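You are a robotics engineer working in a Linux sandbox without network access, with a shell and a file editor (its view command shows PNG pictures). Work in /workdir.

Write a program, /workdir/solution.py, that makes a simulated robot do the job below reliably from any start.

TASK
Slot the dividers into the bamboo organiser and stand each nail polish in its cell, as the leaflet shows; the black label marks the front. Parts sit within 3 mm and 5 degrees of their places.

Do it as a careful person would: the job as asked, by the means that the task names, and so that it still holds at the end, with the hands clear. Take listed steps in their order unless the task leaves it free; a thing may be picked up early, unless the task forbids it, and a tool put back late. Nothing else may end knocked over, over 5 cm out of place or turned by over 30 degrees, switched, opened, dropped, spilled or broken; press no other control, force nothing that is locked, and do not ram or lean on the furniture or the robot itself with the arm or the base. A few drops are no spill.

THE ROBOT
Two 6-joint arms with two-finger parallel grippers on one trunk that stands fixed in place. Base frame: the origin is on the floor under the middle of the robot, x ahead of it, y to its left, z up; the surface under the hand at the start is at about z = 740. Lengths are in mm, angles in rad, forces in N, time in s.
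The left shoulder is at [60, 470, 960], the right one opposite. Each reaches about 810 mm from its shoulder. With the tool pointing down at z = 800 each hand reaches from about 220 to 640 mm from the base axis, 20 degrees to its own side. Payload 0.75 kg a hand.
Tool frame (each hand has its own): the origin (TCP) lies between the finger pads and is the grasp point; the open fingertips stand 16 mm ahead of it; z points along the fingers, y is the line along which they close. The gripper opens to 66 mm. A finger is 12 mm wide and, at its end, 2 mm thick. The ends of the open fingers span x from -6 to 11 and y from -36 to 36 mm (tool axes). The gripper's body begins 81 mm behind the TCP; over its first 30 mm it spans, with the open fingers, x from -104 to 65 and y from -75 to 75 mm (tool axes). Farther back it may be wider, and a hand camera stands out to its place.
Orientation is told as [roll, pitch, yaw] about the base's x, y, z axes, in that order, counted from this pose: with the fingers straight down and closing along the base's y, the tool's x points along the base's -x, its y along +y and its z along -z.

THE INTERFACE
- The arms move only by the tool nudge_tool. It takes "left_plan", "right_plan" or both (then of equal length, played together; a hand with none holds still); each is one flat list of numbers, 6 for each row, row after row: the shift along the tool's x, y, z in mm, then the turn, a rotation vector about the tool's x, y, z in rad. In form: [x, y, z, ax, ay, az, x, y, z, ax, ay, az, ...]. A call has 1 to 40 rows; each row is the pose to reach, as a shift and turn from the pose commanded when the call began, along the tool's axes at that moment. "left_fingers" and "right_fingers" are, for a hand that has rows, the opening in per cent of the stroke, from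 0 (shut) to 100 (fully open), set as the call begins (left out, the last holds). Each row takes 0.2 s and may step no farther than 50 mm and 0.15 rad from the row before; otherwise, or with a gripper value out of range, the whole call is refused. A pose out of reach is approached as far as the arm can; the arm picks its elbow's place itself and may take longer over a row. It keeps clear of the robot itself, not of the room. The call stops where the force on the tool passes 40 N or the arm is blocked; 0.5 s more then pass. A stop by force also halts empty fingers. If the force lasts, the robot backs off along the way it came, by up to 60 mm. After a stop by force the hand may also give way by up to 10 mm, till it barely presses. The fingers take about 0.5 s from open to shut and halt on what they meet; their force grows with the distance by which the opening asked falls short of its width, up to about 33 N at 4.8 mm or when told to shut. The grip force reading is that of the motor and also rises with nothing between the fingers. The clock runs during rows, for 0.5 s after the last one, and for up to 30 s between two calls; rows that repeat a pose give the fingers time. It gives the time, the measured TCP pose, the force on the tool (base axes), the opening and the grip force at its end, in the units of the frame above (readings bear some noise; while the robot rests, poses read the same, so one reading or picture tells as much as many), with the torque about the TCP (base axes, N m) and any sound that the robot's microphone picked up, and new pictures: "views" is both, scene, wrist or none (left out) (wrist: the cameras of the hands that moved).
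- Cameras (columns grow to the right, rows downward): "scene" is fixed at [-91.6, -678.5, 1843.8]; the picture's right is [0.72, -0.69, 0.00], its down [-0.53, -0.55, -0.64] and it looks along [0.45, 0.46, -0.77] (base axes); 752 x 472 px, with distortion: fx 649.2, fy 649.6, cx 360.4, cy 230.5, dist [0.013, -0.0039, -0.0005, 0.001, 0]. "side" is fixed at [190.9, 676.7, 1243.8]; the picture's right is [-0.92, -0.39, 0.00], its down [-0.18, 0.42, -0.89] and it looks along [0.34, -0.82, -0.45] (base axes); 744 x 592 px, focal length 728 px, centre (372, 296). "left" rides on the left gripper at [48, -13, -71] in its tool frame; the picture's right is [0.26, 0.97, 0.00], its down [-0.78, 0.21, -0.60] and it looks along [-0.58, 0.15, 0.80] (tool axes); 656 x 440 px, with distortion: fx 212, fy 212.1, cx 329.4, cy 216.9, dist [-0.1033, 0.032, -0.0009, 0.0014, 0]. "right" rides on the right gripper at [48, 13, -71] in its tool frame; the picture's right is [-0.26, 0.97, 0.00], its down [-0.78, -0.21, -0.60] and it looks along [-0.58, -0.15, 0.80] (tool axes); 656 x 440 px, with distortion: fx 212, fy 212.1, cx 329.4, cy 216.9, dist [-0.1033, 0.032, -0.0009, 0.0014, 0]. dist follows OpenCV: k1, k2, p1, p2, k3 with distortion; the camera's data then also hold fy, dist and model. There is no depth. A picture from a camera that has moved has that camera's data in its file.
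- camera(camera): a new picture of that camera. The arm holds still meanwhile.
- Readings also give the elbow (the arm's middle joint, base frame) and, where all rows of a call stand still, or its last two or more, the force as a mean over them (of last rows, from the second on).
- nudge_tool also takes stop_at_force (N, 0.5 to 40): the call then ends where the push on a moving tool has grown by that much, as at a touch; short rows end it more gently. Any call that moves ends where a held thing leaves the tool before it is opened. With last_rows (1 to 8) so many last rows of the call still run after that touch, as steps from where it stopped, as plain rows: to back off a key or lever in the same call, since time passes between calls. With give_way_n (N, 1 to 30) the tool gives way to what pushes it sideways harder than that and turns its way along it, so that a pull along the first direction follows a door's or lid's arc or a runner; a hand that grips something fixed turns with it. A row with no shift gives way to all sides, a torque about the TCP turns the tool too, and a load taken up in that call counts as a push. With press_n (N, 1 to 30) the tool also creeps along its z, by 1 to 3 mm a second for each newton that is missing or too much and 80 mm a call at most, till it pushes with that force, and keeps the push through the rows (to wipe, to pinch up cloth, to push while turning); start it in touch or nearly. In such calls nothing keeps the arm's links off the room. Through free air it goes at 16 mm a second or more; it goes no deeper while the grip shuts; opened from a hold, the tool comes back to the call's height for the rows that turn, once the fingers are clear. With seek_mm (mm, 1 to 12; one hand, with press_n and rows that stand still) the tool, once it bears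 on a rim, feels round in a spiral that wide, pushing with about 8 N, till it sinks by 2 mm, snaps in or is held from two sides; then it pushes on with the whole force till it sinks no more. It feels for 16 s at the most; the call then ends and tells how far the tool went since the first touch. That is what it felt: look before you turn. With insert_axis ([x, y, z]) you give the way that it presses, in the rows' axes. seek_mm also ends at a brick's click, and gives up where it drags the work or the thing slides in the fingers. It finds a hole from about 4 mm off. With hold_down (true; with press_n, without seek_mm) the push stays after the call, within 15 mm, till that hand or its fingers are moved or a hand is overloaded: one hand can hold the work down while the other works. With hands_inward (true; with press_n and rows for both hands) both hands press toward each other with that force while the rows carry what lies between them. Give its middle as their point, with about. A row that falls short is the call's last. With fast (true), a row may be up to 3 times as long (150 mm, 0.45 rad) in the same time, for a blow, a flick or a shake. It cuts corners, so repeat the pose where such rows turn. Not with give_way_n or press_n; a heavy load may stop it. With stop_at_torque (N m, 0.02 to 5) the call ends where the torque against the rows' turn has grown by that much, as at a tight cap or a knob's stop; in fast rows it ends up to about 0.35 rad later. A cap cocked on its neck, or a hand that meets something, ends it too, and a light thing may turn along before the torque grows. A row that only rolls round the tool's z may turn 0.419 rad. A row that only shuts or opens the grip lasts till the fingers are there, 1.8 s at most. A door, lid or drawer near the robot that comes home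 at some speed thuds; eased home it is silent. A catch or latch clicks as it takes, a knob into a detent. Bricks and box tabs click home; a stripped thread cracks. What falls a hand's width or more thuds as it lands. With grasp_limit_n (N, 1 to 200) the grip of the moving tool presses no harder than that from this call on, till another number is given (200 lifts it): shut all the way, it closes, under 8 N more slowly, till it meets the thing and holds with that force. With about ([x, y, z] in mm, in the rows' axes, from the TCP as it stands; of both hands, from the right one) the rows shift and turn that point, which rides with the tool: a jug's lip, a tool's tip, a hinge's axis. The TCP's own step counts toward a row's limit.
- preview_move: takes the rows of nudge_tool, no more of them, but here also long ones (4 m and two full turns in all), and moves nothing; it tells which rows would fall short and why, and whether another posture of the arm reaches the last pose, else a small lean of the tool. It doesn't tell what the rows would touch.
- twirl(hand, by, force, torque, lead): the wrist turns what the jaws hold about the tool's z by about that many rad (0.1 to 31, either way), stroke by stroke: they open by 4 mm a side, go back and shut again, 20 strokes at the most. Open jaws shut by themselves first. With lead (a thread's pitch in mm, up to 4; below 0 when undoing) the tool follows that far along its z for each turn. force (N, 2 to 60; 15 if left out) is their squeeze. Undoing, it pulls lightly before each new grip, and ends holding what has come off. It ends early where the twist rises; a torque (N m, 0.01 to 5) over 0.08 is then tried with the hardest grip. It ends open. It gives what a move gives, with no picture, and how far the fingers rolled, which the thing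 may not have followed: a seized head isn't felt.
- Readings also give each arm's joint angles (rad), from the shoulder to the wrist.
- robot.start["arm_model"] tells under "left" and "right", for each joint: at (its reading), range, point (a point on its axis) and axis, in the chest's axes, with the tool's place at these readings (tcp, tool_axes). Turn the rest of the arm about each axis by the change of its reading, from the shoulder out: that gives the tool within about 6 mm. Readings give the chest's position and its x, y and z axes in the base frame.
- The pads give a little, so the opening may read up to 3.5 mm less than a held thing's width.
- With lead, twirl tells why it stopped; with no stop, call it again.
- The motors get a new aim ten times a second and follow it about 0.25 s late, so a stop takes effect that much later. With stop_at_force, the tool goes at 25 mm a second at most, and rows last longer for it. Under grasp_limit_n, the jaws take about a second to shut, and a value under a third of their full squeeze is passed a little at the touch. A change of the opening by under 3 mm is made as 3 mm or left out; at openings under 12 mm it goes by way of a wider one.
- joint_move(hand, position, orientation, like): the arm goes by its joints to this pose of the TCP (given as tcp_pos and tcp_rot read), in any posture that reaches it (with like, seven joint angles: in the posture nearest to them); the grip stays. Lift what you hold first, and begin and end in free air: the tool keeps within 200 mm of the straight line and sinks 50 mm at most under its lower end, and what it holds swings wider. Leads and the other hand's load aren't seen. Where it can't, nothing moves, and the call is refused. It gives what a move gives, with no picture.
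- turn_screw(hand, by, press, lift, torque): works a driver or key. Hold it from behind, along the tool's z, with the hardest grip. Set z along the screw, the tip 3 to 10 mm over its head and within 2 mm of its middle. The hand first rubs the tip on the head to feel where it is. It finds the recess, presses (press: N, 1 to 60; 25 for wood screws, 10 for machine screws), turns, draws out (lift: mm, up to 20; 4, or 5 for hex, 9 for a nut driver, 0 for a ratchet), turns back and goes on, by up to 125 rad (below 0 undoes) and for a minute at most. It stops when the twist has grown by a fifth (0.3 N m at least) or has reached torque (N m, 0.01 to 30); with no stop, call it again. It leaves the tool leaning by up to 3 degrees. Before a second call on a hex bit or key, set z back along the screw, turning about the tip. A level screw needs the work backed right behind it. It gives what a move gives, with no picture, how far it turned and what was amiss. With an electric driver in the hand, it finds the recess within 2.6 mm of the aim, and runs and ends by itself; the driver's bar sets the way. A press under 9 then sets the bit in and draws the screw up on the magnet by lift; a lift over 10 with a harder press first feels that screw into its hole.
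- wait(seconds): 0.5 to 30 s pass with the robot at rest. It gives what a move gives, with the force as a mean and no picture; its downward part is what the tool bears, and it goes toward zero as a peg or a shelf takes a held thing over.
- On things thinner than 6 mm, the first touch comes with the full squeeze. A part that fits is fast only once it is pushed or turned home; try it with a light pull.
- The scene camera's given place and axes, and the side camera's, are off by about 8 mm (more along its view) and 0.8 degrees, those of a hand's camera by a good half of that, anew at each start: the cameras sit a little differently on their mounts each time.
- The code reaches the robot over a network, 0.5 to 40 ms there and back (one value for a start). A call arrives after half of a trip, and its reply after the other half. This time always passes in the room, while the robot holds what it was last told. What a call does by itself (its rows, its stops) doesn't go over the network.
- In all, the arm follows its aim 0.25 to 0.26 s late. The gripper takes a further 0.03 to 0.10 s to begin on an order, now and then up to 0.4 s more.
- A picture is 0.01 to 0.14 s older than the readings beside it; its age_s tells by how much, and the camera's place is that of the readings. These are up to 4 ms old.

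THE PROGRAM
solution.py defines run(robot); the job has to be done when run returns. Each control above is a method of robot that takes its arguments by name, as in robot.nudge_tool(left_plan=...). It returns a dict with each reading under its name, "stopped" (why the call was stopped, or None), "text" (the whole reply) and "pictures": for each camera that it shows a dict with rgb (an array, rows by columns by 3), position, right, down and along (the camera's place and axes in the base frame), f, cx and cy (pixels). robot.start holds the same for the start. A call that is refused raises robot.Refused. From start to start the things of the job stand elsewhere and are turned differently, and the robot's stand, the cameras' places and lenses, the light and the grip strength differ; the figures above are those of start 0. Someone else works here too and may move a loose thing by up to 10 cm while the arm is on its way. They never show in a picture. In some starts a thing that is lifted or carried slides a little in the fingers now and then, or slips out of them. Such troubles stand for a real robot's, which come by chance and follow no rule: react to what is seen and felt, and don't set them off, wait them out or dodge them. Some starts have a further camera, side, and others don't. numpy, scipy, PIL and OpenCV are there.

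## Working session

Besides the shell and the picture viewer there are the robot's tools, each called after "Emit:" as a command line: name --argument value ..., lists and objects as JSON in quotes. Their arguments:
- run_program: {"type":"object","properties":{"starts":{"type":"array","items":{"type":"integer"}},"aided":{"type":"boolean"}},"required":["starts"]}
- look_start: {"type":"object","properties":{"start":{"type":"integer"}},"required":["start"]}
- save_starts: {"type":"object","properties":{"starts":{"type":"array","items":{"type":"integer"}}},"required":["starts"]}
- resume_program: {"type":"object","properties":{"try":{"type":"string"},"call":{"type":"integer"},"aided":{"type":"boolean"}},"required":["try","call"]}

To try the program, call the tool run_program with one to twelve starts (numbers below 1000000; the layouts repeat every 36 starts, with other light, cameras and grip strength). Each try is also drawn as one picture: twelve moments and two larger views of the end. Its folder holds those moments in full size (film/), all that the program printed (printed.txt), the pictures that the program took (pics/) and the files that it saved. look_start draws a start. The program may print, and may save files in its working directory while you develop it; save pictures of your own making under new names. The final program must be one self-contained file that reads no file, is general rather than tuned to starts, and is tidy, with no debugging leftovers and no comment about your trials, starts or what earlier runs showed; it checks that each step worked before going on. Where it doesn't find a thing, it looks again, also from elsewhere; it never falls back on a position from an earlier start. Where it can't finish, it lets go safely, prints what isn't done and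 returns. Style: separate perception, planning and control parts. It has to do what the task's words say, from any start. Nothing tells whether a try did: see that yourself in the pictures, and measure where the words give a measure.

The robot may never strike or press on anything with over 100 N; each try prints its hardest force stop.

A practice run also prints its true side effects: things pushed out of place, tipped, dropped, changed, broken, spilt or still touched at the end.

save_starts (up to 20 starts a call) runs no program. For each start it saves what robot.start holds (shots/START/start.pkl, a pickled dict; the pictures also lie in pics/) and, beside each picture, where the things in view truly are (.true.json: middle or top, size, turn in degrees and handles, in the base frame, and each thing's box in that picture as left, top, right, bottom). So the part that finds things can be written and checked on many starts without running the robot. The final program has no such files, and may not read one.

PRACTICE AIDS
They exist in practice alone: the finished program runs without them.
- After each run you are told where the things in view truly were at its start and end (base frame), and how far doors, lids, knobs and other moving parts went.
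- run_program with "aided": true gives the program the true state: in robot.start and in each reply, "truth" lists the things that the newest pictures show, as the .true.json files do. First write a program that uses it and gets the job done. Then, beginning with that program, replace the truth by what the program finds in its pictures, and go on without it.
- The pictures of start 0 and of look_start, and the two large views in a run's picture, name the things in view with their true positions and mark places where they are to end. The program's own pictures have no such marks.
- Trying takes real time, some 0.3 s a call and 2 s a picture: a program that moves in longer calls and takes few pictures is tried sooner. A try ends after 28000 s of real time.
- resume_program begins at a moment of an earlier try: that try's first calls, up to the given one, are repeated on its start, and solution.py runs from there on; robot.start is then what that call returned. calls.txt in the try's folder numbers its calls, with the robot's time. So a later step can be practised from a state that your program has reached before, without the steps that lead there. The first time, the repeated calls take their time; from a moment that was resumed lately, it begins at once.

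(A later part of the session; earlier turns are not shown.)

```bash
cd /workdir && cat src/30_vision.py src/40_estimate.py
```

```text
# --------------------------------------------------------------------------------------------------
# Perception, part 1: finding shapes in one picture and fitting them to its edges.
# --------------------------------------------------------------------------------------------------

class View:
    """A picture with its lens, and the part of it that the fingers leave free."""

    def __init__(self, picture, camera):
        self.camera = camera
        self.rgb = picture["rgb"].astype(np.float32)
        self.focal = np.array([picture["f"], picture.get("fy", picture["f"])])
        self.centre = np.array([picture["cx"], picture["cy"]])
        self.distortion = np.array(picture.get("dist", np.zeros(5)), float)
        self.free = np.zeros(self.rgb.shape[:2], np.uint8)
        self.free[3:-3, 3:-3] = 1

    def project(self, points):
        depth = np.maximum(points[..., 2], 1e-3)
        x, y = np.clip(points[..., 0] / depth, -20, 20), np.clip(points[..., 1] / depth, -20, 20)
        k1, k2, p1, p2, k3 = self.distortion
        r2 = x * x + y * y
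        near = np.minimum(r2, 6.0)
        gain = 1 + near * (k1 + near * (k2 + near * k3))
        return np.stack([x * gain + 2 * p1 * x * y + p2 * (r2 + 2 * x * x),
                         y * gain + p1 * (r2 + 2 * y * y) + 2 * p2 * x * y], -1) * self.focal + self.centre

    def sample(self, pixels, image=None):
        pixels = pixels.astype(np.float32)
        return cv2.remap(self.rgb if image is None else image, pixels[..., 0], pixels[..., 1], cv2.INTER_LINEAR,
                         borderMode=cv2.BORDER_REPLICATE)

    def is_free(self, pixels):
        height, width = self.free.shape
        return self.free[np.clip(np.round(pixels[..., 1]), 0, height - 1).astype(int),
                         np.clip(np.round(pixels[..., 0]), 0, width - 1).astype(int)] > 0

    def mask_fingers(self, tool, opening, margin=6):
        mask = np.zeros_like(self.free)
        mix = np.linspace(0, 1, 7)[:, None, None, None]
        for side, hull in itertools.product((-1, 1), FINGER_HULLS):
            corners = apply(tool, (hull + Y * opening / 2) * (1, side, 1))
            points = (corners[:, None] * mix + corners[None] * (1 - mix)).reshape(-1, 3)
            pixels = np.clip(self.project(points[points[:, 2] > 3]), -3000, 3000)
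            cv2.fillConvexPoly(mask, cv2.convexHull(pixels.astype(np.int32)), 1)
        self.free[cv2.dilate(mask, np.ones((2 * margin + 1,) * 2, np.uint8)) > 0] = 0


def likeness(rgb, tint):
    """How well the colours of an image match a named tint, from 0 to 1."""
    hue, tolerance, least = TINTS[tint]
    hsv = cv2.cvtColor(rgb.astype(np.float32) / 255, cv2.COLOR_RGB2HSV)
    off = np.degrees(wrap(np.radians(hsv[..., 0] - hue))) / tolerance
    return (np.exp(-off ** 4) * np.clip((hsv[..., 1] - least) / 0.12 + 0.8, 0, 1)
            * np.clip(hsv[..., 2] / 0.06 - 1.5, 0, 1)).astype(np.float32)


class EdgeScan:
    """The visible edge points of a shape at a pose, and what the picture shows across each of them."""

    STEP = 0.5

    def __init__(self, view, shape, place, others, reach, spacing=3.0):
        eye = inverse(place)[:3, 3]
        rows, tangent = self._visible(view, shape, place, others, spacing)
        self.count = len(rows)
        if not self.count:
            return
        points = apply(place, rows[:, :3])
        self.pixels = view.project(points)
        normal = tangent[:, ::-1] * (1, -1)
        inward = view.project(apply(place, rows[:, :3] - 0.2 * rows[:, 9:12])) - self.pixels
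        normal *= np.where((normal * inward).sum(1) < 0, -1, 1)[:, None]
        slope = np.stack([((view.project(points + 0.01 * a) - self.pixels) * normal).sum(1) * 100 for a in (X, Y, Z)], 1)
        self.jacobian = np.hstack([slope, np.cross(points, slope)])
        steps = int(reach / self.STEP) + 1
        self.offsets = np.arange(-steps, steps + 1) * self.STEP
        line = self.pixels[:, None] + normal[:, None] * (np.arange(-steps - 2, steps + 3) * self.STEP)[None, :, None]
        colour = sum(view.sample(line + tangent[:, None] * along) for along in (-1.2, 0, 1.2)) / 3
        if isinstance(shape, BottleShape):
            contrast = self._paint_contrast(colour, shape.colour)
        else:
            contrast = self._wood_contrast(colour, rows[:, 12:], (unit(eye - rows[:, :3]) * rows[:, 9:12]).sum(1) > 0.05)
        usable = view.is_free(line[:, 2:-2])
        self.response = np.where(usable, contrast ** 2 / (contrast ** 2 + 0.15 ** 2), 0.3)
        change = colour[:, 3:-1] - colour[:, 1:-3] + 0.5 * (colour[:, 4:] - colour[:, :-4])
        self.sharpness = np.linalg.norm(change, axis=2) * (contrast > 0.05) * usable

    @staticmethod
    def _visible(view, shape, place, others, spacing):
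        eye = inverse(place)[:3, 3]
        rows = shape.edges(eye)
        points = apply(place, rows[:, :3])
        pixels = view.project(points)
        keep = (points[:, 2] > 8) & view.is_free(pixels)
        rows, pixels = rows[keep], pixels[keep]
        tangent = view.project(apply(place, rows[:, :3] + 0.2 * rows[:, 3:6])) - pixels
        keep = np.diff(np.cumsum(np.linalg.norm(tangent, axis=1) * 5 / spacing).astype(int), prepend=-1) > 0
        rows, tangent = rows[keep], unit(tangent[keep])
        lifted = rows[:, :3] + 0.3 * rows[:, 6:9] + 0.3 * rows[:, 9:12] * (rows[:, 12:] != BORDER)
        keep = ~shape.hides(eye, lifted)
        for other, other_place in others:
            relative = inverse(other_place) @ place
            keep[keep] = ~other.hides(apply(relative, eye), apply(relative, lifted[keep]))
        return rows[keep], tangent[keep]

    @staticmethod
    def _wood_contrast(colour, kind, wood_beyond):
        """Top faces are lighter than what adjoins them, wood is warmer than all else, fingers are darker."""
        light = np.log(colour[..., :2].mean(2) + 20)
        warmth = np.log((colour[..., 0] + 20) / (colour[..., 2] + 20))
        lighter, warmer = light[:, 4:] - light[:, :-4], warmth[:, 4:] - warmth[:, :-4]
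        lighter = (np.maximum(lighter * ((kind == TOP) * 1.0 - (kind == DARK)), 0)
                   + np.abs(lighter) * (0.5 * (kind == OUTLINE) + (kind == CUT)))
        warmer = np.maximum(warmer, 0) * np.where((kind == TOP) & wood_beyond[:, None] | (kind == DARK), 0, 1.3)
        return np.hypot(lighter, warmer)

    @staticmethod
    def _paint_contrast(colour, tint):
        """Any change of colour counts, the more so where it leads inward to the bottle's own hue."""
        logs = np.log(colour + 20)
        step = logs[:, 4:] - logs[:, :-4]
        hue = np.cos(np.radians(TINTS[tint][0] - np.array([0, 120, 240]))) * np.sqrt(2 / 3)
        return 0.7 * np.linalg.norm(step - 0.5 * step.mean(2, keepdims=True), axis=2) + 1.6 * np.maximum(step @ hue, 0)

    def peaks(self):
        """The offset of the best edge on each line, and its strength."""
        s = self.sharpness
        is_peak = (s[:, 1:-1] >= s[:, :-2]) & (s[:, 1:-1] > s[:, 2:]) & (s[:, :-2] > 0) & (s[:, 2:] > 0)
        nearness = np.exp(-0.5 * (self.offsets[1:-1] / self.offsets[-1] * 1.5) ** 2)
        merit = is_peak * self.response[:, 1:-1] * s[:, 1:-1] ** 0.5 * nearness
        row, best = np.arange(self.count), merit.argmax(1) + 1
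        before, at, after = s[row, best - 1], s[row, best], s[row, best + 1]
        found = merit[row, best - 1] > 0
        fine = np.where(found, 0.5 * (before - after) / np.minimum(before - 2 * at + after, -1e-6), 0)
        return self.offsets[best] + fine * self.STEP, self.response[row, best] * found


class Fit:
    """A shape's pose in a picture. Its edges ask for a twist from there with matrix @ twist = target."""

    def __init__(self, view, shape, guess, covariance, others):
        self.view, self.shape, self.others = view, shape, others
        self.pose, self.share, self.count, self.in_view = guess, 0.0, 0, 0
        scale = np.r_[1, 1, 1, 150, 150, 150]
        values, vectors = np.linalg.eigh(covariance * np.outer(scale, scale))
        basis = vectors * np.sqrt(np.maximum(values, 1e-6)) / scale[:, None]
        random = np.random.default_rng(0)
        for part in (1.0, 0.4, 0.15):
            if not self._search(basis * part, random):
                break
        self._refine(basis, np.linalg.solve(basis, pose_twist(self.pose @ inverse(guess))))

    def _search(self, basis, random):
        """Moves to the pose within the prior whose edges respond best; tells whether the prior was wide."""
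        probe = EdgeScan(self.view, self.shape, self.pose, self.others, 1, 6.0)
        if probe.count < 4:
            return False
        reach = float(np.clip(2.5 * np.percentile(np.linalg.norm(probe.jacobian @ basis, axis=1), 80), 3, 70))
        scan = EdgeScan(self.view, self.shape, self.pose, self.others, reach, 5.0 if probe.count > 40 else 2.5)
        if scan.count < 4:
            return False
        effect = scan.jacobian @ basis
        middle, rows = len(scan.offsets) // 2, np.arange(scan.count)
        curvature, axes = np.linalg.eigh(effect.T @ effect / scan.count)
        cloud, blur = random.standard_normal((1500, 6)), reach / 7
        while True:
            smooth = cv2.dilate(scan.response.astype(np.float32), np.ones((1, 2 * int(blur) + 1), np.uint8))
            smooth = cv2.GaussianBlur(smooth, (0, 1), max(blur / scan.STEP * 0.7, 0.5))
            smooth[:, [0, -1]] = 0.1
            for _ in range(2):
                columns = np.clip(np.rint(cloud @ effect.T / scan.STEP).astype(int) + middle, 0, 2 * middle)
                best = cloud[np.argsort(0.003 * (cloud ** 2).sum(1) - smooth[rows, columns].mean(1))[:60]]
                scatter = axes / np.sqrt(np.maximum(curvature, 0) / (0.5 * blur) ** 2 + 6)
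                cloud = np.vstack([best, np.repeat(best, 9, 0) + random.standard_normal((540, 6)) @ scatter.T])
            if blur < 1:
                self.pose = twist_pose(basis @ best[0]) @ self.pose
                return reach > 8
            blur *= 0.65

    def _refine(self, basis, moved):
        for reach, tolerance in ((4, 2.0), (3, 1.2), (2, 0.8), (2, 0.6)):
            scan = EdgeScan(self.view, self.shape, self.pose, self.others, reach)
            if scan.count < 8:
                return
            offset, strength = scan.peaks()
            effect, step = scan.jacobian @ basis, np.zeros(6)
            for _ in range(4):
                weight = strength / (1 + ((offset - effect @ step) / tolerance) ** 2) ** 2
                step = np.linalg.solve(effect.T @ (effect * weight[:, None]) + np.eye(6), effect.T @ (weight * offset) - moved)
            moved = moved + step
            self.pose = twist_pose(basis @ step) @ self.pose
        residual = offset - effect @ step
        self.pixels, self.good = scan.pixels, (strength > 0.3) & (np.abs(residual) < 1.0)
        self.in_view, self.count, self.share = scan.count, int(self.good.sum()), float(self.good.mean())
        self.surprise = float(np.linalg.norm(moved))
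        if isinstance(self.shape, BottleShape):
            self.share *= min(1.0, self._fill() / 0.3)
        orthogonal, self.matrix = np.linalg.qr(scan.jacobian * np.sqrt(weight)[:, None])
        self.target = orthogonal.T @ (residual * np.sqrt(weight))

    def _fill(self):
        """How much of what lies just inside a bottle's outline has its colour."""
        axis = self.view.project(apply(self.pose, np.outer([20, 30, 50, 60, 70], Z)))
        nearest = axis[np.linalg.norm(self.pixels[:, None] - axis, axis=2).argmin(1)]
        inside = np.stack([self.pixels + (nearest - self.pixels) * part for part in (0.25, 0.5)])
        return likeness(self.view.sample(inside), self.shape.colour).mean()


def table_grid(height, cell):
    x, y = np.meshgrid(np.arange(150, 860, cell), np.arange(-720, 720, cell), indexing="ij")
    return np.stack([x, y, np.full(x.shape, height)], -1).astype(float)


def propose_wood(view, camera, shape, height, count=6, cell=5.0):
    """Level poses at this height where the picture's bamboo-coloured patches resemble the shape, best first."""
    grid = table_grid(height + shape.boxes[..., 2].mean() + 8, cell)
    pixels = view.project(apply(inverse(camera), grid))
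    wood = np.where(view.is_free(pixels), view.sample(pixels, likeness(view.rgb, "bamboo")), 0.35).astype(np.float32)
    offsets = np.stack(np.meshgrid(*[np.arange(-44, 45) * cell] * 2, indexing="ij"), -1)
    yaws, scores = np.radians(np.arange(-90, 90, 7.5)), []
    for yaw in yaws:
        local = (offsets @ turn(Z, yaw)[:2, :2])[:, :, None]
        outside = np.maximum(np.maximum(shape.boxes[:, 0, :2] - local, local - shape.boxes[:, 1, :2]), 0)
        distance = np.linalg.norm(outside, axis=-1).min(-1)
        on, off = distance < 7, (distance > 28) & (distance < 60)
        scores.append(cv2.filter2D(wood, -1, (on / on.sum() - off / off.sum()).astype(np.float32)))
    scores, found = np.array(scores), []
    for _ in range(count):
        k, i, j = np.unravel_index(scores.argmax(), scores.shape)
        if scores[k, i, j] < 0.15:
            break
        found.append(flat_pose(*grid[i, j, :2], height, yaws[k]))
        scores[np.arange(k - 2, k + 3) % len(yaws), max(i - 4, 0):i + 5, max(j - 4, 0):j + 5] = -1
    return found


def propose_bottles(view, camera, colours, count=3, cell=4.0):
    """For each colour, poses of a standing bottle whose outline that colour fills, best first."""
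    feet = table_grid(TABLE + TRAY_FLOOR, cell)
    toward = unit(camera[:3, 3] - feet)
    across = unit(np.cross(Z, toward))
    upward = np.cross(toward, across)
    top, foot = Z * BOTTLE_HEIGHT + upward * CAP_RADIUS * toward[..., 2:], -upward * BODY_RADIUS * toward[..., 2:]
    inside = [Z * z + across * s for z, s in ((32, -12), (32, 12), (24, 0), (42, 0), (56, 0), (68, 0))]
    inside += [top - upward * 3, top - upward * 7]
    outside = [Z * z + across * s for z, s in ((20, -25), (20, 25), (50, -22), (50, 22), (72, -17), (72, 17))]
    outside += [top + upward * 10, foot - upward * 4, foot - upward * 10]
    pixels = [view.project(apply(inverse(camera), feet + offset)) for offset in inside + outside]
    weights = [1 / len(inside)] * len(inside) + [-1 / len(outside)] * len(outside)
    found = {}
    for colour in colours:
        image = likeness(view.rgb, colour) * view.free
        scores = sum(weight * view.sample(p, image) for weight, p in zip(weights, pixels))
        scores, found[colour] = cv2.GaussianBlur(scores, (0, 0), 0.8), []
        for _ in range(count):
            i, j = np.unravel_index(scores.argmax(), scores.shape)
            if scores[i, j] < 0.35:
                break
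            found[colour].append(pose(feet[i, j]))
            scores[max(i - 5, 0):i + 6, max(j - 5, 0):j + 6] = -1
    return found
# --------------------------------------------------------------------------------------------------
# Perception, part 2: one Kalman filter over the arms' errors, the cameras' mounts and the parts' poses.
# --------------------------------------------------------------------------------------------------

class Frame:
    """A pose within a parent frame, with six error terms: a twist along its own axes."""

    def __init__(self, parent, local, terms):
        self.parent, self.local, self.terms = parent, local, terms

    def effect(self, place):
        return adjoint(place)

    def correct(self, error):
        self.local = self.local @ twist_pose(error)


class ArmFrame(Frame):
    """The end of an arm, whose six error terms are offsets of the joints' readings."""

    def __init__(self, chain, terms):
        super().__init__(None, np.eye(4), terms)
        self.chain, self.offsets = chain, np.zeros(6)

    def read(self, angles):
        self.angles = angles
        self.local, self.twists = self.chain.forward(angles + self.offsets)

    def effect(self, place):
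        return self.twists

    def correct(self, error):
        self.offsets = self.offsets + error
        self.read(self.angles)


class Estimate:
    """A tree of named frames with the joint covariance of their errors."""

    def __init__(self):
        self.frames, self.covariance = {}, np.zeros((0, 0))

    def _terms(self, name, covariance):
        if name in self.frames:
            terms = self.frames[name].terms
        else:
            terms = slice(len(self.covariance), len(self.covariance) + 6)
            self.covariance = np.pad(self.covariance, (0, 6))
        self.covariance[terms], self.covariance[:, terms] = 0, 0
        self.covariance[terms, terms] = covariance
        return terms

    def put(self, name, parent, local, covariance):
        self.frames[name] = Frame(parent, local, self._terms(name, covariance))

    def put_arm(self, name, chain, covariance):
        self.frames[name] = ArmFrame(chain, self._terms(name, covariance))

    def loosen(self, name, covariance):
        terms = self.frames[name].terms
        self.covariance[terms, terms] += covariance

    def fade(self, name, keep, covariance):
        """Lets a frame's error relax toward zero with this covariance, keeping a part of it."""
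        frame = self.frames[name]
        frame.local = twist_pose(pose_twist(frame.local) * keep)
        self.covariance[frame.terms] *= keep
        self.covariance[:, frame.terms] *= keep
        self.loosen(name, covariance * (1 - keep ** 2))

    def _locate(self, name):
        if name is None:
            return np.eye(4), np.zeros((6, len(self.covariance)))
        frame = self.frames[name]
        place, jacobian = self._locate(frame.parent)
        place = place @ frame.local
        jacobian[:, frame.terms] += frame.effect(place)
        return place, jacobian

    def relation(self, name, within):
        """A frame's pose within another, and how the error terms move it there."""
        (place, jacobian), (base, base_jacobian) = self._locate(name), self._locate(within)
        return inverse(base) @ place, adjoint(inverse(base)) @ (jacobian - base_jacobian)

    def pose(self, name, within=None):
        return self.relation(name, within)[0]

    def predict(self, name, within):
        place, jacobian = self.relation(name, within)
        return place, jacobian @ self.covariance @ jacobian.T

    def learn(self, name, within, fit):
        total = np.zeros(len(self.covariance))
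        for _ in range(3):
            place, jacobian = self.relation(name, within)
            effect = fit.matrix @ jacobian
            gain = np.linalg.solve(effect @ self.covariance @ effect.T + np.eye(6), effect @ self.covariance).T
            error = gain @ (fit.target - fit.matrix @ pose_twist(place @ inverse(fit.pose)) + effect @ total)
            for frame in self.frames.values():
                frame.correct((error - total)[frame.terms])
            total = error
        self.covariance -= gain @ effect @ self.covariance
        self.covariance = (self.covariance + self.covariance.T) / 2
```

```bash
cd /workdir && cat src/50_scene.py
```

```text
# --------------------------------------------------------------------------------------------------
# Perception, part 3: what stands where. Things are frames in the estimate that have a shape.
# --------------------------------------------------------------------------------------------------

SIDES = ("left", "right")
JOINT_OFFSETS = np.diag(np.array([0.025, 0.015, 0.015, 0.045, 0.025, 0.05]) ** 2)
WOBBLE = spread(0.7, 0.15)
DIVIDER_KINDS = {f"divider {i + 1}": kind for i, kind in enumerate(RACK_KINDS)}
RACK_PLACES = {name: pose((0, (i - 3) * RACK_PITCH, TRAY_FLOOR + DIVIDER_HEIGHT)) for i, name in enumerate(DIVIDER_KINDS)}


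def title(name):
    return f"the {name} bottle" if name in CELLS else f"a {DIVIDER_KINDS[name]} divider" if name in DIVIDER_KINDS else f"the {name}"


def level_spread(shift, degrees):
    return spread((shift, shift, 0.2), (0.05, 0.05, degrees))


def pivot_spread(fingers, shift, degrees):
    """The covariance of a held thing that slides between the pads and pivots about them."""
    effect = adjoint(fingers @ pose(PAD_MIDDLE))
    return effect @ spread((shift, 0.1, shift), (0.3, degrees, 0.3)) @ effect.T


def told_tool(reply, side):
    rotation = Rotation.from_euler("xyz", reply[f"{side}_tcp_rot"]).as_matrix()
    return pose(reply[f"{side}_tcp_pos"], rotation @ DOWNWARD)


def told_camera(picture):
    axes = np.array([picture["right"], picture["down"], picture["along"]]).T
    return pose(picture["position"], Rotation.from_matrix(axes).as_matrix())


class Scene(Estimate):
    def __init__(self, start):
        super().__init__()
        self.chains, self.angles, self.opening, self.shapes, self.lost = {}, {}, {}, {}, set()
        self.put("table", None, pose((0, 0, TABLE)), spread((0, 0, 2), 0.05))
        chest = pose(start["chest position"], np.array(start["chest axes"]).T)
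        for side in SIDES:
            self.chains[side] = Chain(start["arm_model"][side], chest)
            self.put_arm(f"{side} arm", self.chains[side], JOINT_OFFSETS)
            self.put(f"{side} tool", f"{side} arm", np.eye(4), WOBBLE)
            self.put(f"{side} fingers", f"{side} tool", np.eye(4), spread(0.2, 0.15))
            mount = inverse(told_tool(start, side)) @ told_camera(start["pictures"][side])
            self.put(f"{side} camera", f"{side} tool", mount, spread((3.5, 3.5, 6.5), 0.4))
        self.fixed_cameras = [name for name in start["pictures"] if name not in SIDES]
        for name in self.fixed_cameras:
            self.put(f"{name} camera", None, told_camera(start["pictures"][name]), spread((8, 8, 14), 0.8))
        self.read(start)

    def read(self, reply):
        """Takes over the joints' and the grippers' readings."""
        for side in SIDES:
            angles = self.chains[side].refine(np.array(reply[f"{side}_joint angles"])[Chain.JOINTS], reply[f"{side}_tcp_pos"])
            travel = np.abs(angles - self.angles.get(side, angles)).max()
            if travel > 0.002:
                self.fade(f"{side} tool", 0.85 * np.exp(-travel / 0.3), WOBBLE)
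            self.angles[side], self.opening[side] = angles, reply[f"{side}_gripper_width"]
            self.frames[f"{side} arm"].read(angles)

    def view(self, picture, camera):
        """A picture made ready for fitting; empty fingers in it tell how the camera sits on its hand."""
        view = View(picture, f"{camera} camera")
        if camera in SIDES:
            if not self.held(camera) and self.opening[camera] > 15:
                fit = Fit(view, finger_shape(self.opening[camera]), *self.predict(f"{camera} fingers", view.camera), [])
                if fit.share > 0.75:
                    self.learn(f"{camera} fingers", view.camera, fit)
            view.mask_fingers(self.pose(f"{camera} tool", view.camera), self.opening[camera])
        return view

    def parent(self, name):
        return self.frames[name].parent

    def held(self, side):
        return next((name for name in self.shapes if self.parent(name) == f"{side} fingers"), None)

    def lose(self, name):
        """Gives up a thing's pose, but for where it was last."""
        self.place(name, "table", self.pose(name), spread(10, 3))
        self.lost.add(name)

    def place(self, name, parent, where, covariance):
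        """Puts a thing at a pose in the base frame, to move with the parent from now on."""
        self.put(name, parent, inverse(self.pose(parent)) @ where, covariance)

    def obstacles(self, but):
        """Points on all things that stand about, but for one."""
        return np.vstack([apply(self.pose(name), shape.surface()) for name, shape in self.shapes.items()
                          if name != but and name not in self.lost])

    def members(self, name):
        """The things whose edges are fitted together under this name."""
        carried = [other for other in DIVIDER_KINDS if other in self.shapes and self.parent(other) == name]
        return carried + [name] * (name in self.shapes)

    def shape(self, name):
        members = self.members(name)
        if members == [name]:
            return self.shapes[name]
        return joined([(self.shapes[member], self.pose(member, name)) for member in members])

    def fit(self, view, name):
        members = self.members(name)
        others = [(shape, self.pose(other, view.camera)) for other, shape in self.shapes.items()
                  if other not in members and other not in self.lost]
        others += [(hand_shape(self.opening[side]), self.pose(f"{side} tool", view.camera))
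                   for side in SIDES if view.camera != f"{side} camera"]
        guess, covariance = self.predict(name, view.camera)
        return Fit(view, self.shape(name), guess, 1.5 * covariance, others)

    def track(self, view, name):
        """Refines a thing's pose: True if it is seen there, False if it is not, None if it is out of view."""
        fit = self.fit(view, name)
        if fit.in_view < 15:
            return None
        if fit.share < 0.55:
            return False
        self.learn(name, view.camera, fit)
        return True

    def _try_poses(self, view, name, poses, covariance, least):
        """Puts a thing at the best of some proposed poses, if that fits well; else leaves all as it was."""
        before = dict(self.frames), self.covariance.copy()
        best = None
        for where in poses:
            self.place(name, "table", where, covariance)
            fit = self.fit(view, name)
            if fit.share > 0.6 and fit.count >= least and (best is None or fit.count * fit.share > best[0]):
                best = fit.count * fit.share, where, fit
        if best is None:
            self.frames, self.covariance = before
            return False
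        self.place(name, "table", best[1], covariance + spread((60, 60, 0), (0, 0, 0 if name in CELLS else 20)))
        self.learn(name, view.camera, best[2])
        self.lost.discard(name)
        return True

    def find(self, view, name):
        """Searches the whole picture for a thing that stands on the table or on a tray."""
        camera = self.pose(view.camera)
        new = not self.knows(name)
        if new:
            self._introduce(name)
        if name in CELLS:
            found = self._try_poses(view, name, propose_bottles(view, camera, [name])[name],
                                    spread((10, 10, 2), (0.3, 0.3, 0)), 15)
        else:
            height = TABLE + (DIVIDER_HEIGHT + TRAY_FLOOR / 2) * (name in DIVIDER_KINDS)
            poses = propose_wood(view, camera, self.shape(name), height)
            if not new:
                poses = [nearest_half_turn(where, self.pose(name)) for where in poses]
            covariance = spread((14, 14, 2.5), (0.3, 0.3, 5)) if name in DIVIDER_KINDS else level_spread(14, 5)
            found = self._try_poses(view, name, poses, covariance, 30 if name in DIVIDER_KINDS else 80)
        if new and not found:
            for member in self.members(name):
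                del self.shapes[member]
        return found

    def _introduce(self, name):
        self.put(name, "table", np.eye(4), np.zeros((6, 6)))
        if name == "rack":
            for divider, kind in DIVIDER_KINDS.items():
                self.put(divider, "rack", RACK_PLACES[divider], spread((0.7, 0.4, 0.2), (0.5, 0.1, 0.2)))
                self.shapes[divider] = DIVIDERS[kind]
        else:
            self.shapes[name] = BottleShape(name) if name in CELLS else ORGANISER

    def knows(self, name):
        return name in self.frames and bool(self.members(name))

    def label_side(self, view):
        """1 if the label is seen on the organiser's front wall, -1 if on its back wall, else 0."""
        place, darkness = self.pose("organiser", view.camera), {}
        for side in (1, -1):
            x = -side * (ORGANISER_HALF[0] - WALL / 2)
            pixels = view.project(apply(place, [[(x, y, RIM) for y in (-19, -16, 16, 19)],
                                                [(x, y, RIM) for y in (-55, -45, 45, 55)]]))
            if view.is_free(pixels).all():
                middle, beside = np.median(view.sample(pixels)[..., 0], axis=1)
                darkness[side] = 1 - middle / beside
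        side = max(darkness, key=darkness.get, default=0)
        return side if side and darkness[side] > 0.25 else 0


def nearest_half_turn(where, reference):
    """The pose, or the same turned by half a turn about its z, whichever is nearer to the reference."""
    return where if where[:3, 0] @ reference[:3, 0] >= 0 else where @ flat_pose(0, 0, 0, np.pi)
```

```bash
cd /workdir && cat src/60_planning.py src/70_control.py
```

```text
# --------------------------------------------------------------------------------------------------
# Planning: grips, and where the organiser has to stand for the left hand to reach all its slots and
# the right hand all its cells.
# --------------------------------------------------------------------------------------------------

HALF_TURN = flat_pose(0, 0, 0, np.pi)
TILTS = np.radians([10, 15, 20, 25, 30, 34, 38, 42])
DIVIDER_TILTS = TILTS[:6]
EASY_REACH = 18.0
DIVIDER_LIFT, BOTTLE_CARRY = 62.0, TABLE + FLOOR + BOTTLE_HEIGHT + 20
STAND_FRONT, STAND_TOP = 188.0, 845.0
HAND_CORNERS = np.array([(x, side * y, z) for x, y, z in ((67, 28, -71), (40, 75, -81), (-40, 75, -81), (-115, 25, -95))
                         for side in (-1, 1)], float)
MOST_EFFORT = 48.0
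WALL_OPENING, DIVIDER_OPENING, BOTTLE_OPENING, BOTTLE_RELEASE = 38.0, 20.0, 44.0, 32.0


def edge_grip(along, tilt, depth):
    """The tool's pose for holding a top edge that runs along x, the fingers centred on a point of it."""
    return tool_pose((along + (5 + depth) * np.sin(tilt), 0, -depth), 0, tilt)


def divider_grip(kind, tilt):
    """Dividers are held deep, and midway between two notches, so that the fingers end up inside cells."""
    return edge_grip(0 if kind == "long" else -PITCH / 2, tilt, 15 if tilt < 0.48 else 10)


def bottle_grip(tilt):
    """The tool's pose, in the bottle's frame, with the pads on the middle of its cap."""
    return tool_pose((0, 0, 60), 0, tilt) @ pose((-3.5, 0, -8))


def wall_grips(side):
    """The tool's poses, in the organiser's frame, for holding either side wall; the least tilted first."""
    return [facing @ pose((0, (1 if side == "left" else -1) * (ORGANISER_HALF[1] - 6), RIM)) @ edge_grip(x, tilt, 4)
            for tilt in TILTS for x in (-0.5 * PITCH, 0.5 * PITCH, -1.5 * PITCH) for facing in (np.eye(4), HALF_TURN)]


def strain(chain, tools, lift):
    """The overreach with the tool at these poses or lifted from them; infinite on the robot's stand."""
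    lifted = tools + pose(Z * lift) - np.eye(4)
    corners = (tools[..., None, :3, :3] @ HAND_CORNERS[:, :, None])[..., 0] + tools[..., None, :3, 3]
    on_stand = ((corners[..., 0] < STAND_FRONT) & (corners[..., 2] < STAND_TOP)).any(-1)
    return np.where(on_stand, np.inf, np.maximum(chain.overreach(tools), chain.overreach(lifted)))


def effort(overreach, tilt):
    """A cost that prefers an upright tool and a bent arm."""
    return np.where(overreach > 0, np.inf, np.degrees(tilt) + 1.2 * np.maximum(overreach + EASY_REACH, 0))


def divider_strain(chain, places, kind, tilt):
    """The strain of holding a divider at these poses, with the tool facing away from the shoulder."""
    away = ((places[..., :2, 3] - chain.shoulder[:2]) * places[..., :2, 0]).sum(-1) >= 0
    return strain(chain, np.where(away[..., None, None], places, places @ HALF_TURN) @ divider_grip(kind, tilt), DIVIDER_LIFT)


def bottle_strain(chain, feet, tilt):
    """The strain of holding a bottle at these feet, or carrying it over them, with the tool facing away from the shoulder."""
    out, _, up = apply(bottle_grip(tilt), chain.wrist)
    radius = np.linalg.norm(feet[..., :2] - chain.shoulder[:2], axis=-1) + out
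    return np.maximum(*[chain.excess(radius, foot + up - chain.shoulder[2]) for foot in (TABLE + FLOOR, BOTTLE_CARRY)])


def facing_away(chain, place):
    """A divider's pose or the same turned end for end, whichever points away from the shoulder."""
    return nearest_half_turn(place, flat_pose(0, 0, 0, heading(chain, place[:3, 3])))


def plan_divider(chain, kind, places):
    """A grip that serves for the divider at all these poses, or None."""
    costs = [effort(max(divider_strain(chain, place, kind, tilt) for place in places), tilt) for tilt in DIVIDER_TILTS]
    return divider_grip(kind, DIVIDER_TILTS[int(np.argmin(costs))]) if np.isfinite(min(costs)) else None


def tilt_of(grip):
    return np.arctan2(grip[0, 2], -grip[2, 2])


def entry_pose(kind, inset, near, far):
    """A divider in its slot's frame: drawn back by inset from the near wall, its ends this high over the rim."""
    half = DIVIDER_HALF[kind]
    return pose((inset - half, 0, near), turn(Y, (near - far) / (2 * half))) @ pose((half, 0, DIVIDER_HEIGHT))


def crowding(tools, opening, points):
    """For each pose of the tool, how deep the nearest of some points lies in the hand, with 3 mm to spare."""
    near = points[cKDTree(tools[:, :3, 3]).query(points)[0] < 190]
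    boxes, depths = hand_shape(opening).boxes, np.zeros(len(tools))
    for index, tool in enumerate(tools if len(near) else ()):
        local = apply(inverse(tool), near)[:, None]
        depths[index] = max(0.0, 3 + np.minimum(local - boxes[:, 0], boxes[:, 1] - local).min(-1).max())
    return depths


def bottle_costs(chain, tools, opening, obstacles):
    """The cost of holding a standing bottle with the tool at each of these poses."""
    aside = wrap(np.arctan2(tools[:, 1, 2], tools[:, 0, 2]) - heading(chain, tools[0, :3, 3]))
    costs = effort(strain(chain, tools, BOTTLE_CARRY - TABLE - FLOOR), 0) + 6 * np.abs(aside)
    costs[np.abs(aside) > 1.2] = np.inf
    costs[np.isfinite(costs)] += 5 * crowding(tools[np.isfinite(costs)], opening, obstacles) if np.isfinite(costs).any() else 0
    return costs


def plan_bottle(chain, source, cell, obstacles):
    """The tool's pose for taking a bottle, and the bottle's pose in its cell: turned as it stood, if that can be."""
    angles = np.radians(np.arange(0, 360, 10))
    turns = np.array([flat_pose(0, 0, 0, angle) for angle in angles])
    turning = 30 * np.minimum(np.abs(wrap(angles[:, None] - angles)), 0.5)
    best = np.inf, None
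    for tilt in TILTS[2:]:
        grips = turns @ bottle_grip(tilt)
        costs = (np.degrees(tilt) + turning + bottle_costs(chain, source @ grips, BOTTLE_OPENING, obstacles)[:, None]
                 + bottle_costs(chain, cell @ grips, BOTTLE_RELEASE, obstacles))
        taken, put = np.unravel_index(costs.argmin(), costs.shape)
        if costs[taken, put] < best[0]:
            best = costs[taken, put], (source @ grips[taken], turns[put] @ inverse(turns[taken]))
    return best[1]


def heading(chain, point):
    return np.arctan2(*(point[:2] - chain.shoulder[:2])[::-1])


def rectangle(place, half):
    return apply(place, [(x * half[0], y * half[1], 0) for x, y in ((1, 1), (-1, 1), (-1, -1), (1, -1))])[:, :2]


def clearance(places, obstacles):
    """The gap between the organiser at each of these poses and the nearest of some convex outlines or the stand."""
    local = np.c_[rectangle(np.eye(4), ORGANISER_HALF), np.zeros(4), np.ones(4)]
    corners = (places[..., None, :2, :] @ local[:, :, None])[..., 0]
    gaps = [corners[..., 0].min(-1) - STAND_FRONT + 22]
    for outline in obstacles:
        normals = np.broadcast_to(unit((np.roll(outline, 1, 0) - outline)[:, ::-1] * (1, -1)), places.shape[:-2] + outline.shape)
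        axes = np.concatenate([places[..., :2, :2], np.swapaxes(normals, -1, -2)], -1)
        own, other = corners @ axes, outline @ axes
        gaps.append(np.maximum(own.min(-2) - other.max(-2), other.min(-2) - own.max(-2)).max(-1))
    return np.min(gaps, axis=0)


def wall_costs(chain, side, places):
    """The effort of each wall grip (first axis) with the organiser at each pose."""
    costs = []
    for grip in wall_grips(side):
        tools = places @ grip
        outward = np.where(tools[..., 0, 0] < 0, 0, np.inf)
        costs.append(effort(strain(chain, tools, 30), np.arccos(-grip[2, 2])) + outward)
    return np.array(costs)


def plan_wall_grips(chains, path):
    """A grip for each hand that serves for as much of the path as can be, and how many poses that is."""
    costs = {side: np.maximum.accumulate(wall_costs(chains[side], side, path), axis=1) for side in SIDES}
    count = min(np.isfinite(costs[side]).sum(1).max() for side in SIDES)
    return {side: wall_grips(side)[costs[side][:, count - 1].argmin()] for side in SIDES}, count


def stage_efforts(chains, places, stage):
    """The least effort of putting in each part of a stage (first axis) with the organiser at each pose."""
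    if stage == "bottles":
        strains = [[bottle_strain(chains["right"], (places @ cell)[..., :3, 3], tilt) for tilt in TILTS] for cell in CELLS.values()]
    else:
        strains = [[divider_strain(chains["left"], places @ slot, kind, tilt) for tilt in DIVIDER_TILTS]
                   for kind, slot in SLOTS if kind == stage]
    return np.array([np.min([effort(s, tilt) for s, tilt in zip(by_tilt, TILTS)], axis=0) for by_tilt in strains])


class SlideMap:
    """The poses to which both hands can slide the organiser past the obstacles, and the best ways there."""

    GRID = np.arange(296, 700, 8.0), np.arange(-256, 200, 8.0), np.radians(np.arange(-70, 41, 5))
    SCALE = np.array([1, 1, 130])

    def __init__(self, chains, start, obstacles):
        self.chains, self.height = chains, start[2, 3]
        self.facing = np.eye(4) if start[0, 0] > 0 else HALF_TURN
        cells = np.vstack([self._cell(start), list(itertools.product(*self.GRID))])
        places = np.tile(pose(Z * self.height), (len(cells), 1, 1))
        places[:, :2, 3], places[:, :3, :3] = cells[:, :2], Rotation.from_rotvec(np.outer(cells[:, 2], Z)).as_matrix()
        room = clearance(places, obstacles)
        free = room > min(4, room[0] - 4)
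        for side in SIDES:
            free[free] = np.isfinite(wall_costs(chains[side], side, places[free])).any(0)
        free[0] = True
        self.cells, self.places, self.room = cells[free], places[free] @ self.facing, room[free]
        first, second = cKDTree(self.cells * self.SCALE).query_pairs(18.5, output_type="ndarray").T
        length = np.linalg.norm((self.cells[first] - self.cells[second]) * self.SCALE, axis=1) + 0.01
        tightness = np.maximum(18 - np.minimum(self.room[first], self.room[second]), 0)
        graph = coo_matrix((length * (1 + (tightness / 8) ** 2), (first, second)), (len(self.cells),) * 2)
        self.travel, self.previous = dijkstra(graph, directed=False, indices=0, return_predecessors=True)

    def _cell(self, place):
        return np.r_[place[:2, 3], yaw_of(place @ self.facing)]

    def path(self, goal):
        """Poses from the start to the goal, or as near to it as the organiser gets."""
        misses = np.linalg.norm((self.cells - self._cell(goal)) * self.SCALE, axis=1)
        index = np.where(np.isfinite(self.travel), misses, np.inf).argmin()
        cells = [self._cell(goal)] if misses[index] < 12 else []
        while index >= 0:
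            cells.insert(0, self.cells[index])
            index = self.previous[index]
        cells = np.array(cells)
        for _ in range(3):
            cells[1:-1] = (cells[:-2] + cells[1:-1] + cells[2:]) / 3
        return np.array([flat_pose(x, y, self.height, yaw) @ self.facing for x, y, yaw in cells])

    def workplace(self, stages):
        """The pose that suits the first stage and as many after it as can be, or None."""
        usable = np.isfinite(self.travel) & (self.room > 7)
        places = self.places[usable]
        travel = (self.travel[usable] / 25 + np.maximum(15 - self.room[usable], 0)
                  + 5 * np.abs(self.cells[usable, 2] - self.cells[0, 2]))
        by_stage = [stage_efforts(self.chains, places, stage) for stage in stages]
        for count in range(len(stages), 0, -1):
            efforts = np.concatenate(by_stage[:count])
            costs = np.where(efforts.max(0) < MOST_EFFORT - 8, (efforts.max(0) + efforts.mean(0)) / 2 + travel, np.inf)
            if np.isfinite(costs).any():
                return places[costs.argmin()]
        return None


def viewpoint(chain, point, distance, tilt=0.15, aside=0.0):
    """The tool's pose for its camera to look down at a point from about this distance."""
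    return tool_pose(point, heading(chain, point) + aside, tilt) @ pose((0.2 * distance - 48, 0, 71 - distance))


def watching_pose(chain, point, line=None):
    """The tool's pose for the free hand's camera to look at a point from its own side, and well across a line there."""
    options = []
    for degrees, distance, tilt in itertools.product(range(50, 161, 10), (300, 250), (55, 40, 25)):
        yaw = -np.sign(chain.shoulder[1]) * np.radians(degrees)
        eye = point + turn(Z, yaw) @ (-distance, 0, 0.57 * distance)
        tool = tool_pose(eye, yaw, np.radians(tilt)) @ pose((-48, 0, 71))
        cramped = (max(chain.overreach(tool) + 15, 0) + max(eye[0] - 620, 0)
                   + max(270 - np.linalg.norm(apply(tool, chain.wrist) - chain.shoulder), 0))
        lengthwise = 0 if line is None else max(0.64 - abs(line @ turn(Z, yaw) @ Y), 0)
        options.append((abs(degrees - 110) / 10 - distance / 25 - tilt / 10 + cramped + 40 * lengthwise, tool))
    return next(tool for _, tool in sorted(options, key=lambda option: option[0]) if chain.posture(tool) is not None)
# --------------------------------------------------------------------------------------------------
# Control, part 1: moving the soft arms. A joint rests short of its aim by a lag that depends on the
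# way it last moved; the lags are learnt on the go and put into the rows.
# --------------------------------------------------------------------------------------------------

class Trouble(Exception):
    """A step that did not work."""


class Arm:
    SAG = np.array([0, 8, 3, 0, 0, 0]) / 1000
    FRICTION = np.array([2, 16, 6, 2, 3, 2.5]) / 1000
    LEAST_STEP = 0.0012

    def __init__(self, side, scene):
        self.side, self.scene, self.chain = side, scene, scene.chains[side]
        self.lag = {1: self.SAG - self.FRICTION, -1: self.SAG + self.FRICTION}
        self.way = np.zeros(6)
        self.in_step = False
        self.aim = self.angles - self.SAG

    @property
    def angles(self):
        return self.scene.angles[self.side]

    @property
    def tool(self):
        return self.scene.pose(f"{self.side} tool")

    @property
    def flipped(self):
        """Whether the wrist has rolled over into its other, cramped posture."""
        return abs(self.angles[3]) > 1.9

    def solve(self, goal, near=None):
        """The joint readings at which the tool truly is at the goal, or None."""
        offsets = self.scene.frames[f"{self.side} arm"].offsets
        end = goal @ inverse(self.scene.frames[f"{self.side} tool"].local)
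        angles = self.chain.solve(end, (self.angles if near is None else near) + offsets)
        return None if angles is None else angles - offsets

    def course(self, goals):
        """Joint readings for a series of tool poses; those out of reach on the way are bridged."""
        known, course = [-1], [self.angles]
        for index, goal in enumerate(goals):
            angles = self.solve(goal, course[-1])
            if angles is not None:
                known.append(index)
                course.append(angles)
        if known[-1] != len(goals) - 1:
            raise Trouble(f"the {self.side} hand cannot reach {np.round(goals[-1][:3, 3])}")
        return np.array([np.interp(range(len(goals)), known, joint) for joint in np.transpose(course)]).T

    @property
    def slack_aim(self):
        return self.angles - (self.lag[1] + self.lag[-1]) / 2

    def eased(self, goal, point):
        """The goal, leant slightly about a point so that the stiff joints need not move the wrist in or out."""
        now, then = (apply(place, self.chain.wrist) - self.chain.shoulder for place in (self.tool, goal))
        lean = (np.hypot(*now[:2]) - np.hypot(*then[:2])) / (then + self.chain.shoulder - point)[2]
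        leant = turn_about(point, unit(np.cross(Z, then)), np.clip(lean, -0.018, 0.018)) @ goal
        return leant if self.chain.overreach(leant) < 2 else goal

    def swung(self, goal, anchor, point, shift):
        """The goal, turned by the wrist alone about an anchor so that a point moves sideways, to the anchor's left."""
        axis = unit(apply(goal, self.chain.wrist) - anchor)
        return turn_about(anchor, axis, shift / np.linalg.norm(np.cross(axis, point - anchor))) @ goal

    def aims(self, course):
        """The aims that make the joints follow a course. A joint with no way to go only stops pressing."""
        held, self.way, aims = self.angles.copy(), np.zeros(6), []
        self.began = held.copy()
        resting = np.clip(held - self.aim, self.lag[1], self.lag[-1])
        for angles in course:
            moves = np.abs(angles - held) > self.LEAST_STEP
            self.way = np.where(moves, np.sign(angles - held), self.way)
            held = np.where(moves | ((angles - held) * self.way > 0), angles, held)
            aims.append(held - np.where(self.way > 0, self.lag[1], np.where(self.way < 0, self.lag[-1], resting)))
        return aims

    def rows(self, aims):
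        """The rows of one call, which count from the pose aimed at so far."""
        start = inverse(self.chain.forward(self.aim)[0])
        self.aim = aims[-1]
        return [float(value) for aim in aims for value in pose_twist(start @ self.chain.forward(aim)[0])]

    def step_size(self, first, second):
        """How many rows a change of aim needs at the least."""
        step = gap(self.chain.forward(first)[0], self.chain.forward(second)[0])
        return max(np.linalg.norm(step[:3]) / 45, np.linalg.norm(step[3:]) / 0.13, np.abs(second - first).max() / 0.2)

    def learn_lags(self):
        lags = self.angles - self.aim
        stuck = (self.angles - self.began) * self.way < 0.002
        for joint in np.flatnonzero(self.way):
            way = int(self.way[joint])
            surprise = lags[joint] - self.lag[way][joint]
            if not stuck[joint]:
                self.lag[way][joint] += 0.7 * surprise
                self.lag[-way][joint] += 0.2 * surprise
            elif surprise * way < 0:
                self.lag[way][joint] += surprise
        middle = (self.lag[1] + self.lag[-1]) / 2
        friction = np.clip(middle - self.lag[1], 0.0005, 2.5 * self.FRICTION)
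        self.lag = {1: middle - friction, -1: middle + friction}


class Body:
    """Both arms, their grippers and the cameras. A move that is stopped, or loses its load, raises Trouble."""

    def __init__(self, robot, scene):
        self.robot, self.scene = robot, scene
        self.arms = {side: Arm(side, scene) for side in SIDES}
        self.reply = robot.start

    def tool(self, side):
        return self.arms[side].tool

    def _call(self, control, sides, **arguments):
        before = dict(self.scene.opening)
        self.reply = control(**arguments)
        self.scene.read(self.reply)
        stopped = self.reply["stopped"] or ("a pose was out of reach" if "out of reach" in self.reply["text"] else None)
        for side in sides if stopped else ():
            self.arms[side].aim, self.arms[side].in_step = self.arms[side].slack_aim, False
        for side in SIDES:
            name = self.scene.held(side)
            if name and self.scene.opening[side] < before[side] / 3:
                self.scene.lose(name)
                raise Trouble(f"{title(name)} slipped out of the fingers")
        if stopped:
            raise Trouble(stopped)

    def get_in_step(self, side):
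        """Goes by the joints to where the hand is, which tells exactly what the arm aims at, and rights its wrist."""
        arm = self.arms[side]
        arm.aim, arm.in_step = arm.slack_aim, True
        place = arm.chain.forward(arm.aim)[0]
        if arm.flipped:
            arm.aim = np.r_[arm.aim[:3], wrap(arm.aim[3] + np.pi), -arm.aim[4], wrap(arm.aim[5] + np.pi)]
        try:
            self._call(self.robot.joint_move, [side], hand=side, position=place[:3, 3].tolist(),
                       orientation=Rotation.from_matrix(place[:3, :3] @ DOWNWARD).as_euler("xyz").tolist(),
                       like=np.insert(arm.aim, 2, 0).tolist())
        except self.robot.Refused:
            arm.aim, arm.in_step = arm.slack_aim, False

    def play(self, aims, openings=None, **options):
        """Plays aims for one or both arms, in as many rows and calls as they need."""
        rows = {side: [] for side in aims}
        last = {side: self.arms[side].aim for side in aims}
        for row in zip(*aims.values()):
            count = int(max(self.arms[side].step_size(last[side], aim) for side, aim in zip(aims, row))) + 1
            for side, aim in zip(aims, row):
                rows[side] += [last[side] + (aim - last[side]) * (i + 1) / count for i in range(count)]
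                last[side] = aim
        options.update({f"{side}_fingers": 100 * opening / FULL_OPENING for side, opening in (openings or {}).items()})
        for first in range(0, len(next(iter(rows.values()))), 40):
            plans = {f"{side}_plan": self.arms[side].rows(rows[side][first:first + 40]) for side in aims}
            self._call(self.robot.nudge_tool, aims, **plans, **options)

    def follow(self, goals, free=True, openings=None, rest=1):
        """Takes the tools through series of poses, one a row. Lags are learnt where nothing is touched."""
        courses = {side: self.arms[side].course(poses) for side, poses in goals.items()}
        aims = {side: self.arms[side].aims(course) for side, course in courses.items()}
        self.play({side: rows + rows[-1:] * rest for side, rows in aims.items()}, openings)
        for side in goals if free else ():
            self.arms[side].learn_lags()

    def move(self, goals, step=30.0, **options):
        """Moves the tools in straight lines, through a list of poses or to one, at up to step mm a row."""
        corners = {side: [self.tool(side)] + (goal if isinstance(goal, list) else [goal]) for side, goal in goals.items()}
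        poses = {side: [] for side in goals}
        for side, points in corners.items():
            for start, end in zip(points, points[1:]):
                count = int(1.5 * np.linalg.norm(gap(start, end) * Chain.LEVER) / step) + 2
                poses[side] += [blend(start, end, (1 - np.cos(np.pi * (i + 1) / count)) / 2) for i in range(count)]
        longest = max(map(len, poses.values()))
        self.follow({side: rows + rows[-1:] * (longest - len(rows)) for side, rows in poses.items()}, **options)

    def descend(self, goals, heights, tip=(0, 0, 0), step=10.0):
        """Brings a point of the tool down to these heights over its goal in turn, each step mending the last."""
        for height in heights:
            stops = {side: shifted(goal, Z * height) for side, goal in goals.items()}
            self.move({side: self.arms[side].eased(stop, apply(stop, tip)) for side, stop in stops.items()}, step=step)

    def fingers(self, openings, **options):
        """Opens or shuts grippers with the arms at rest."""
        aims = {side: self.arms[side].aims([self.arms[side].angles] * 4) for side in openings}
        self.play(aims, openings, **options)

    def look(self, cameras):
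        pictures = [self.robot.camera(camera=camera)["pictures"][camera] for camera in cameras]
        return [self.scene.view(picture, camera) for picture, camera in zip(pictures, cameras)]
```

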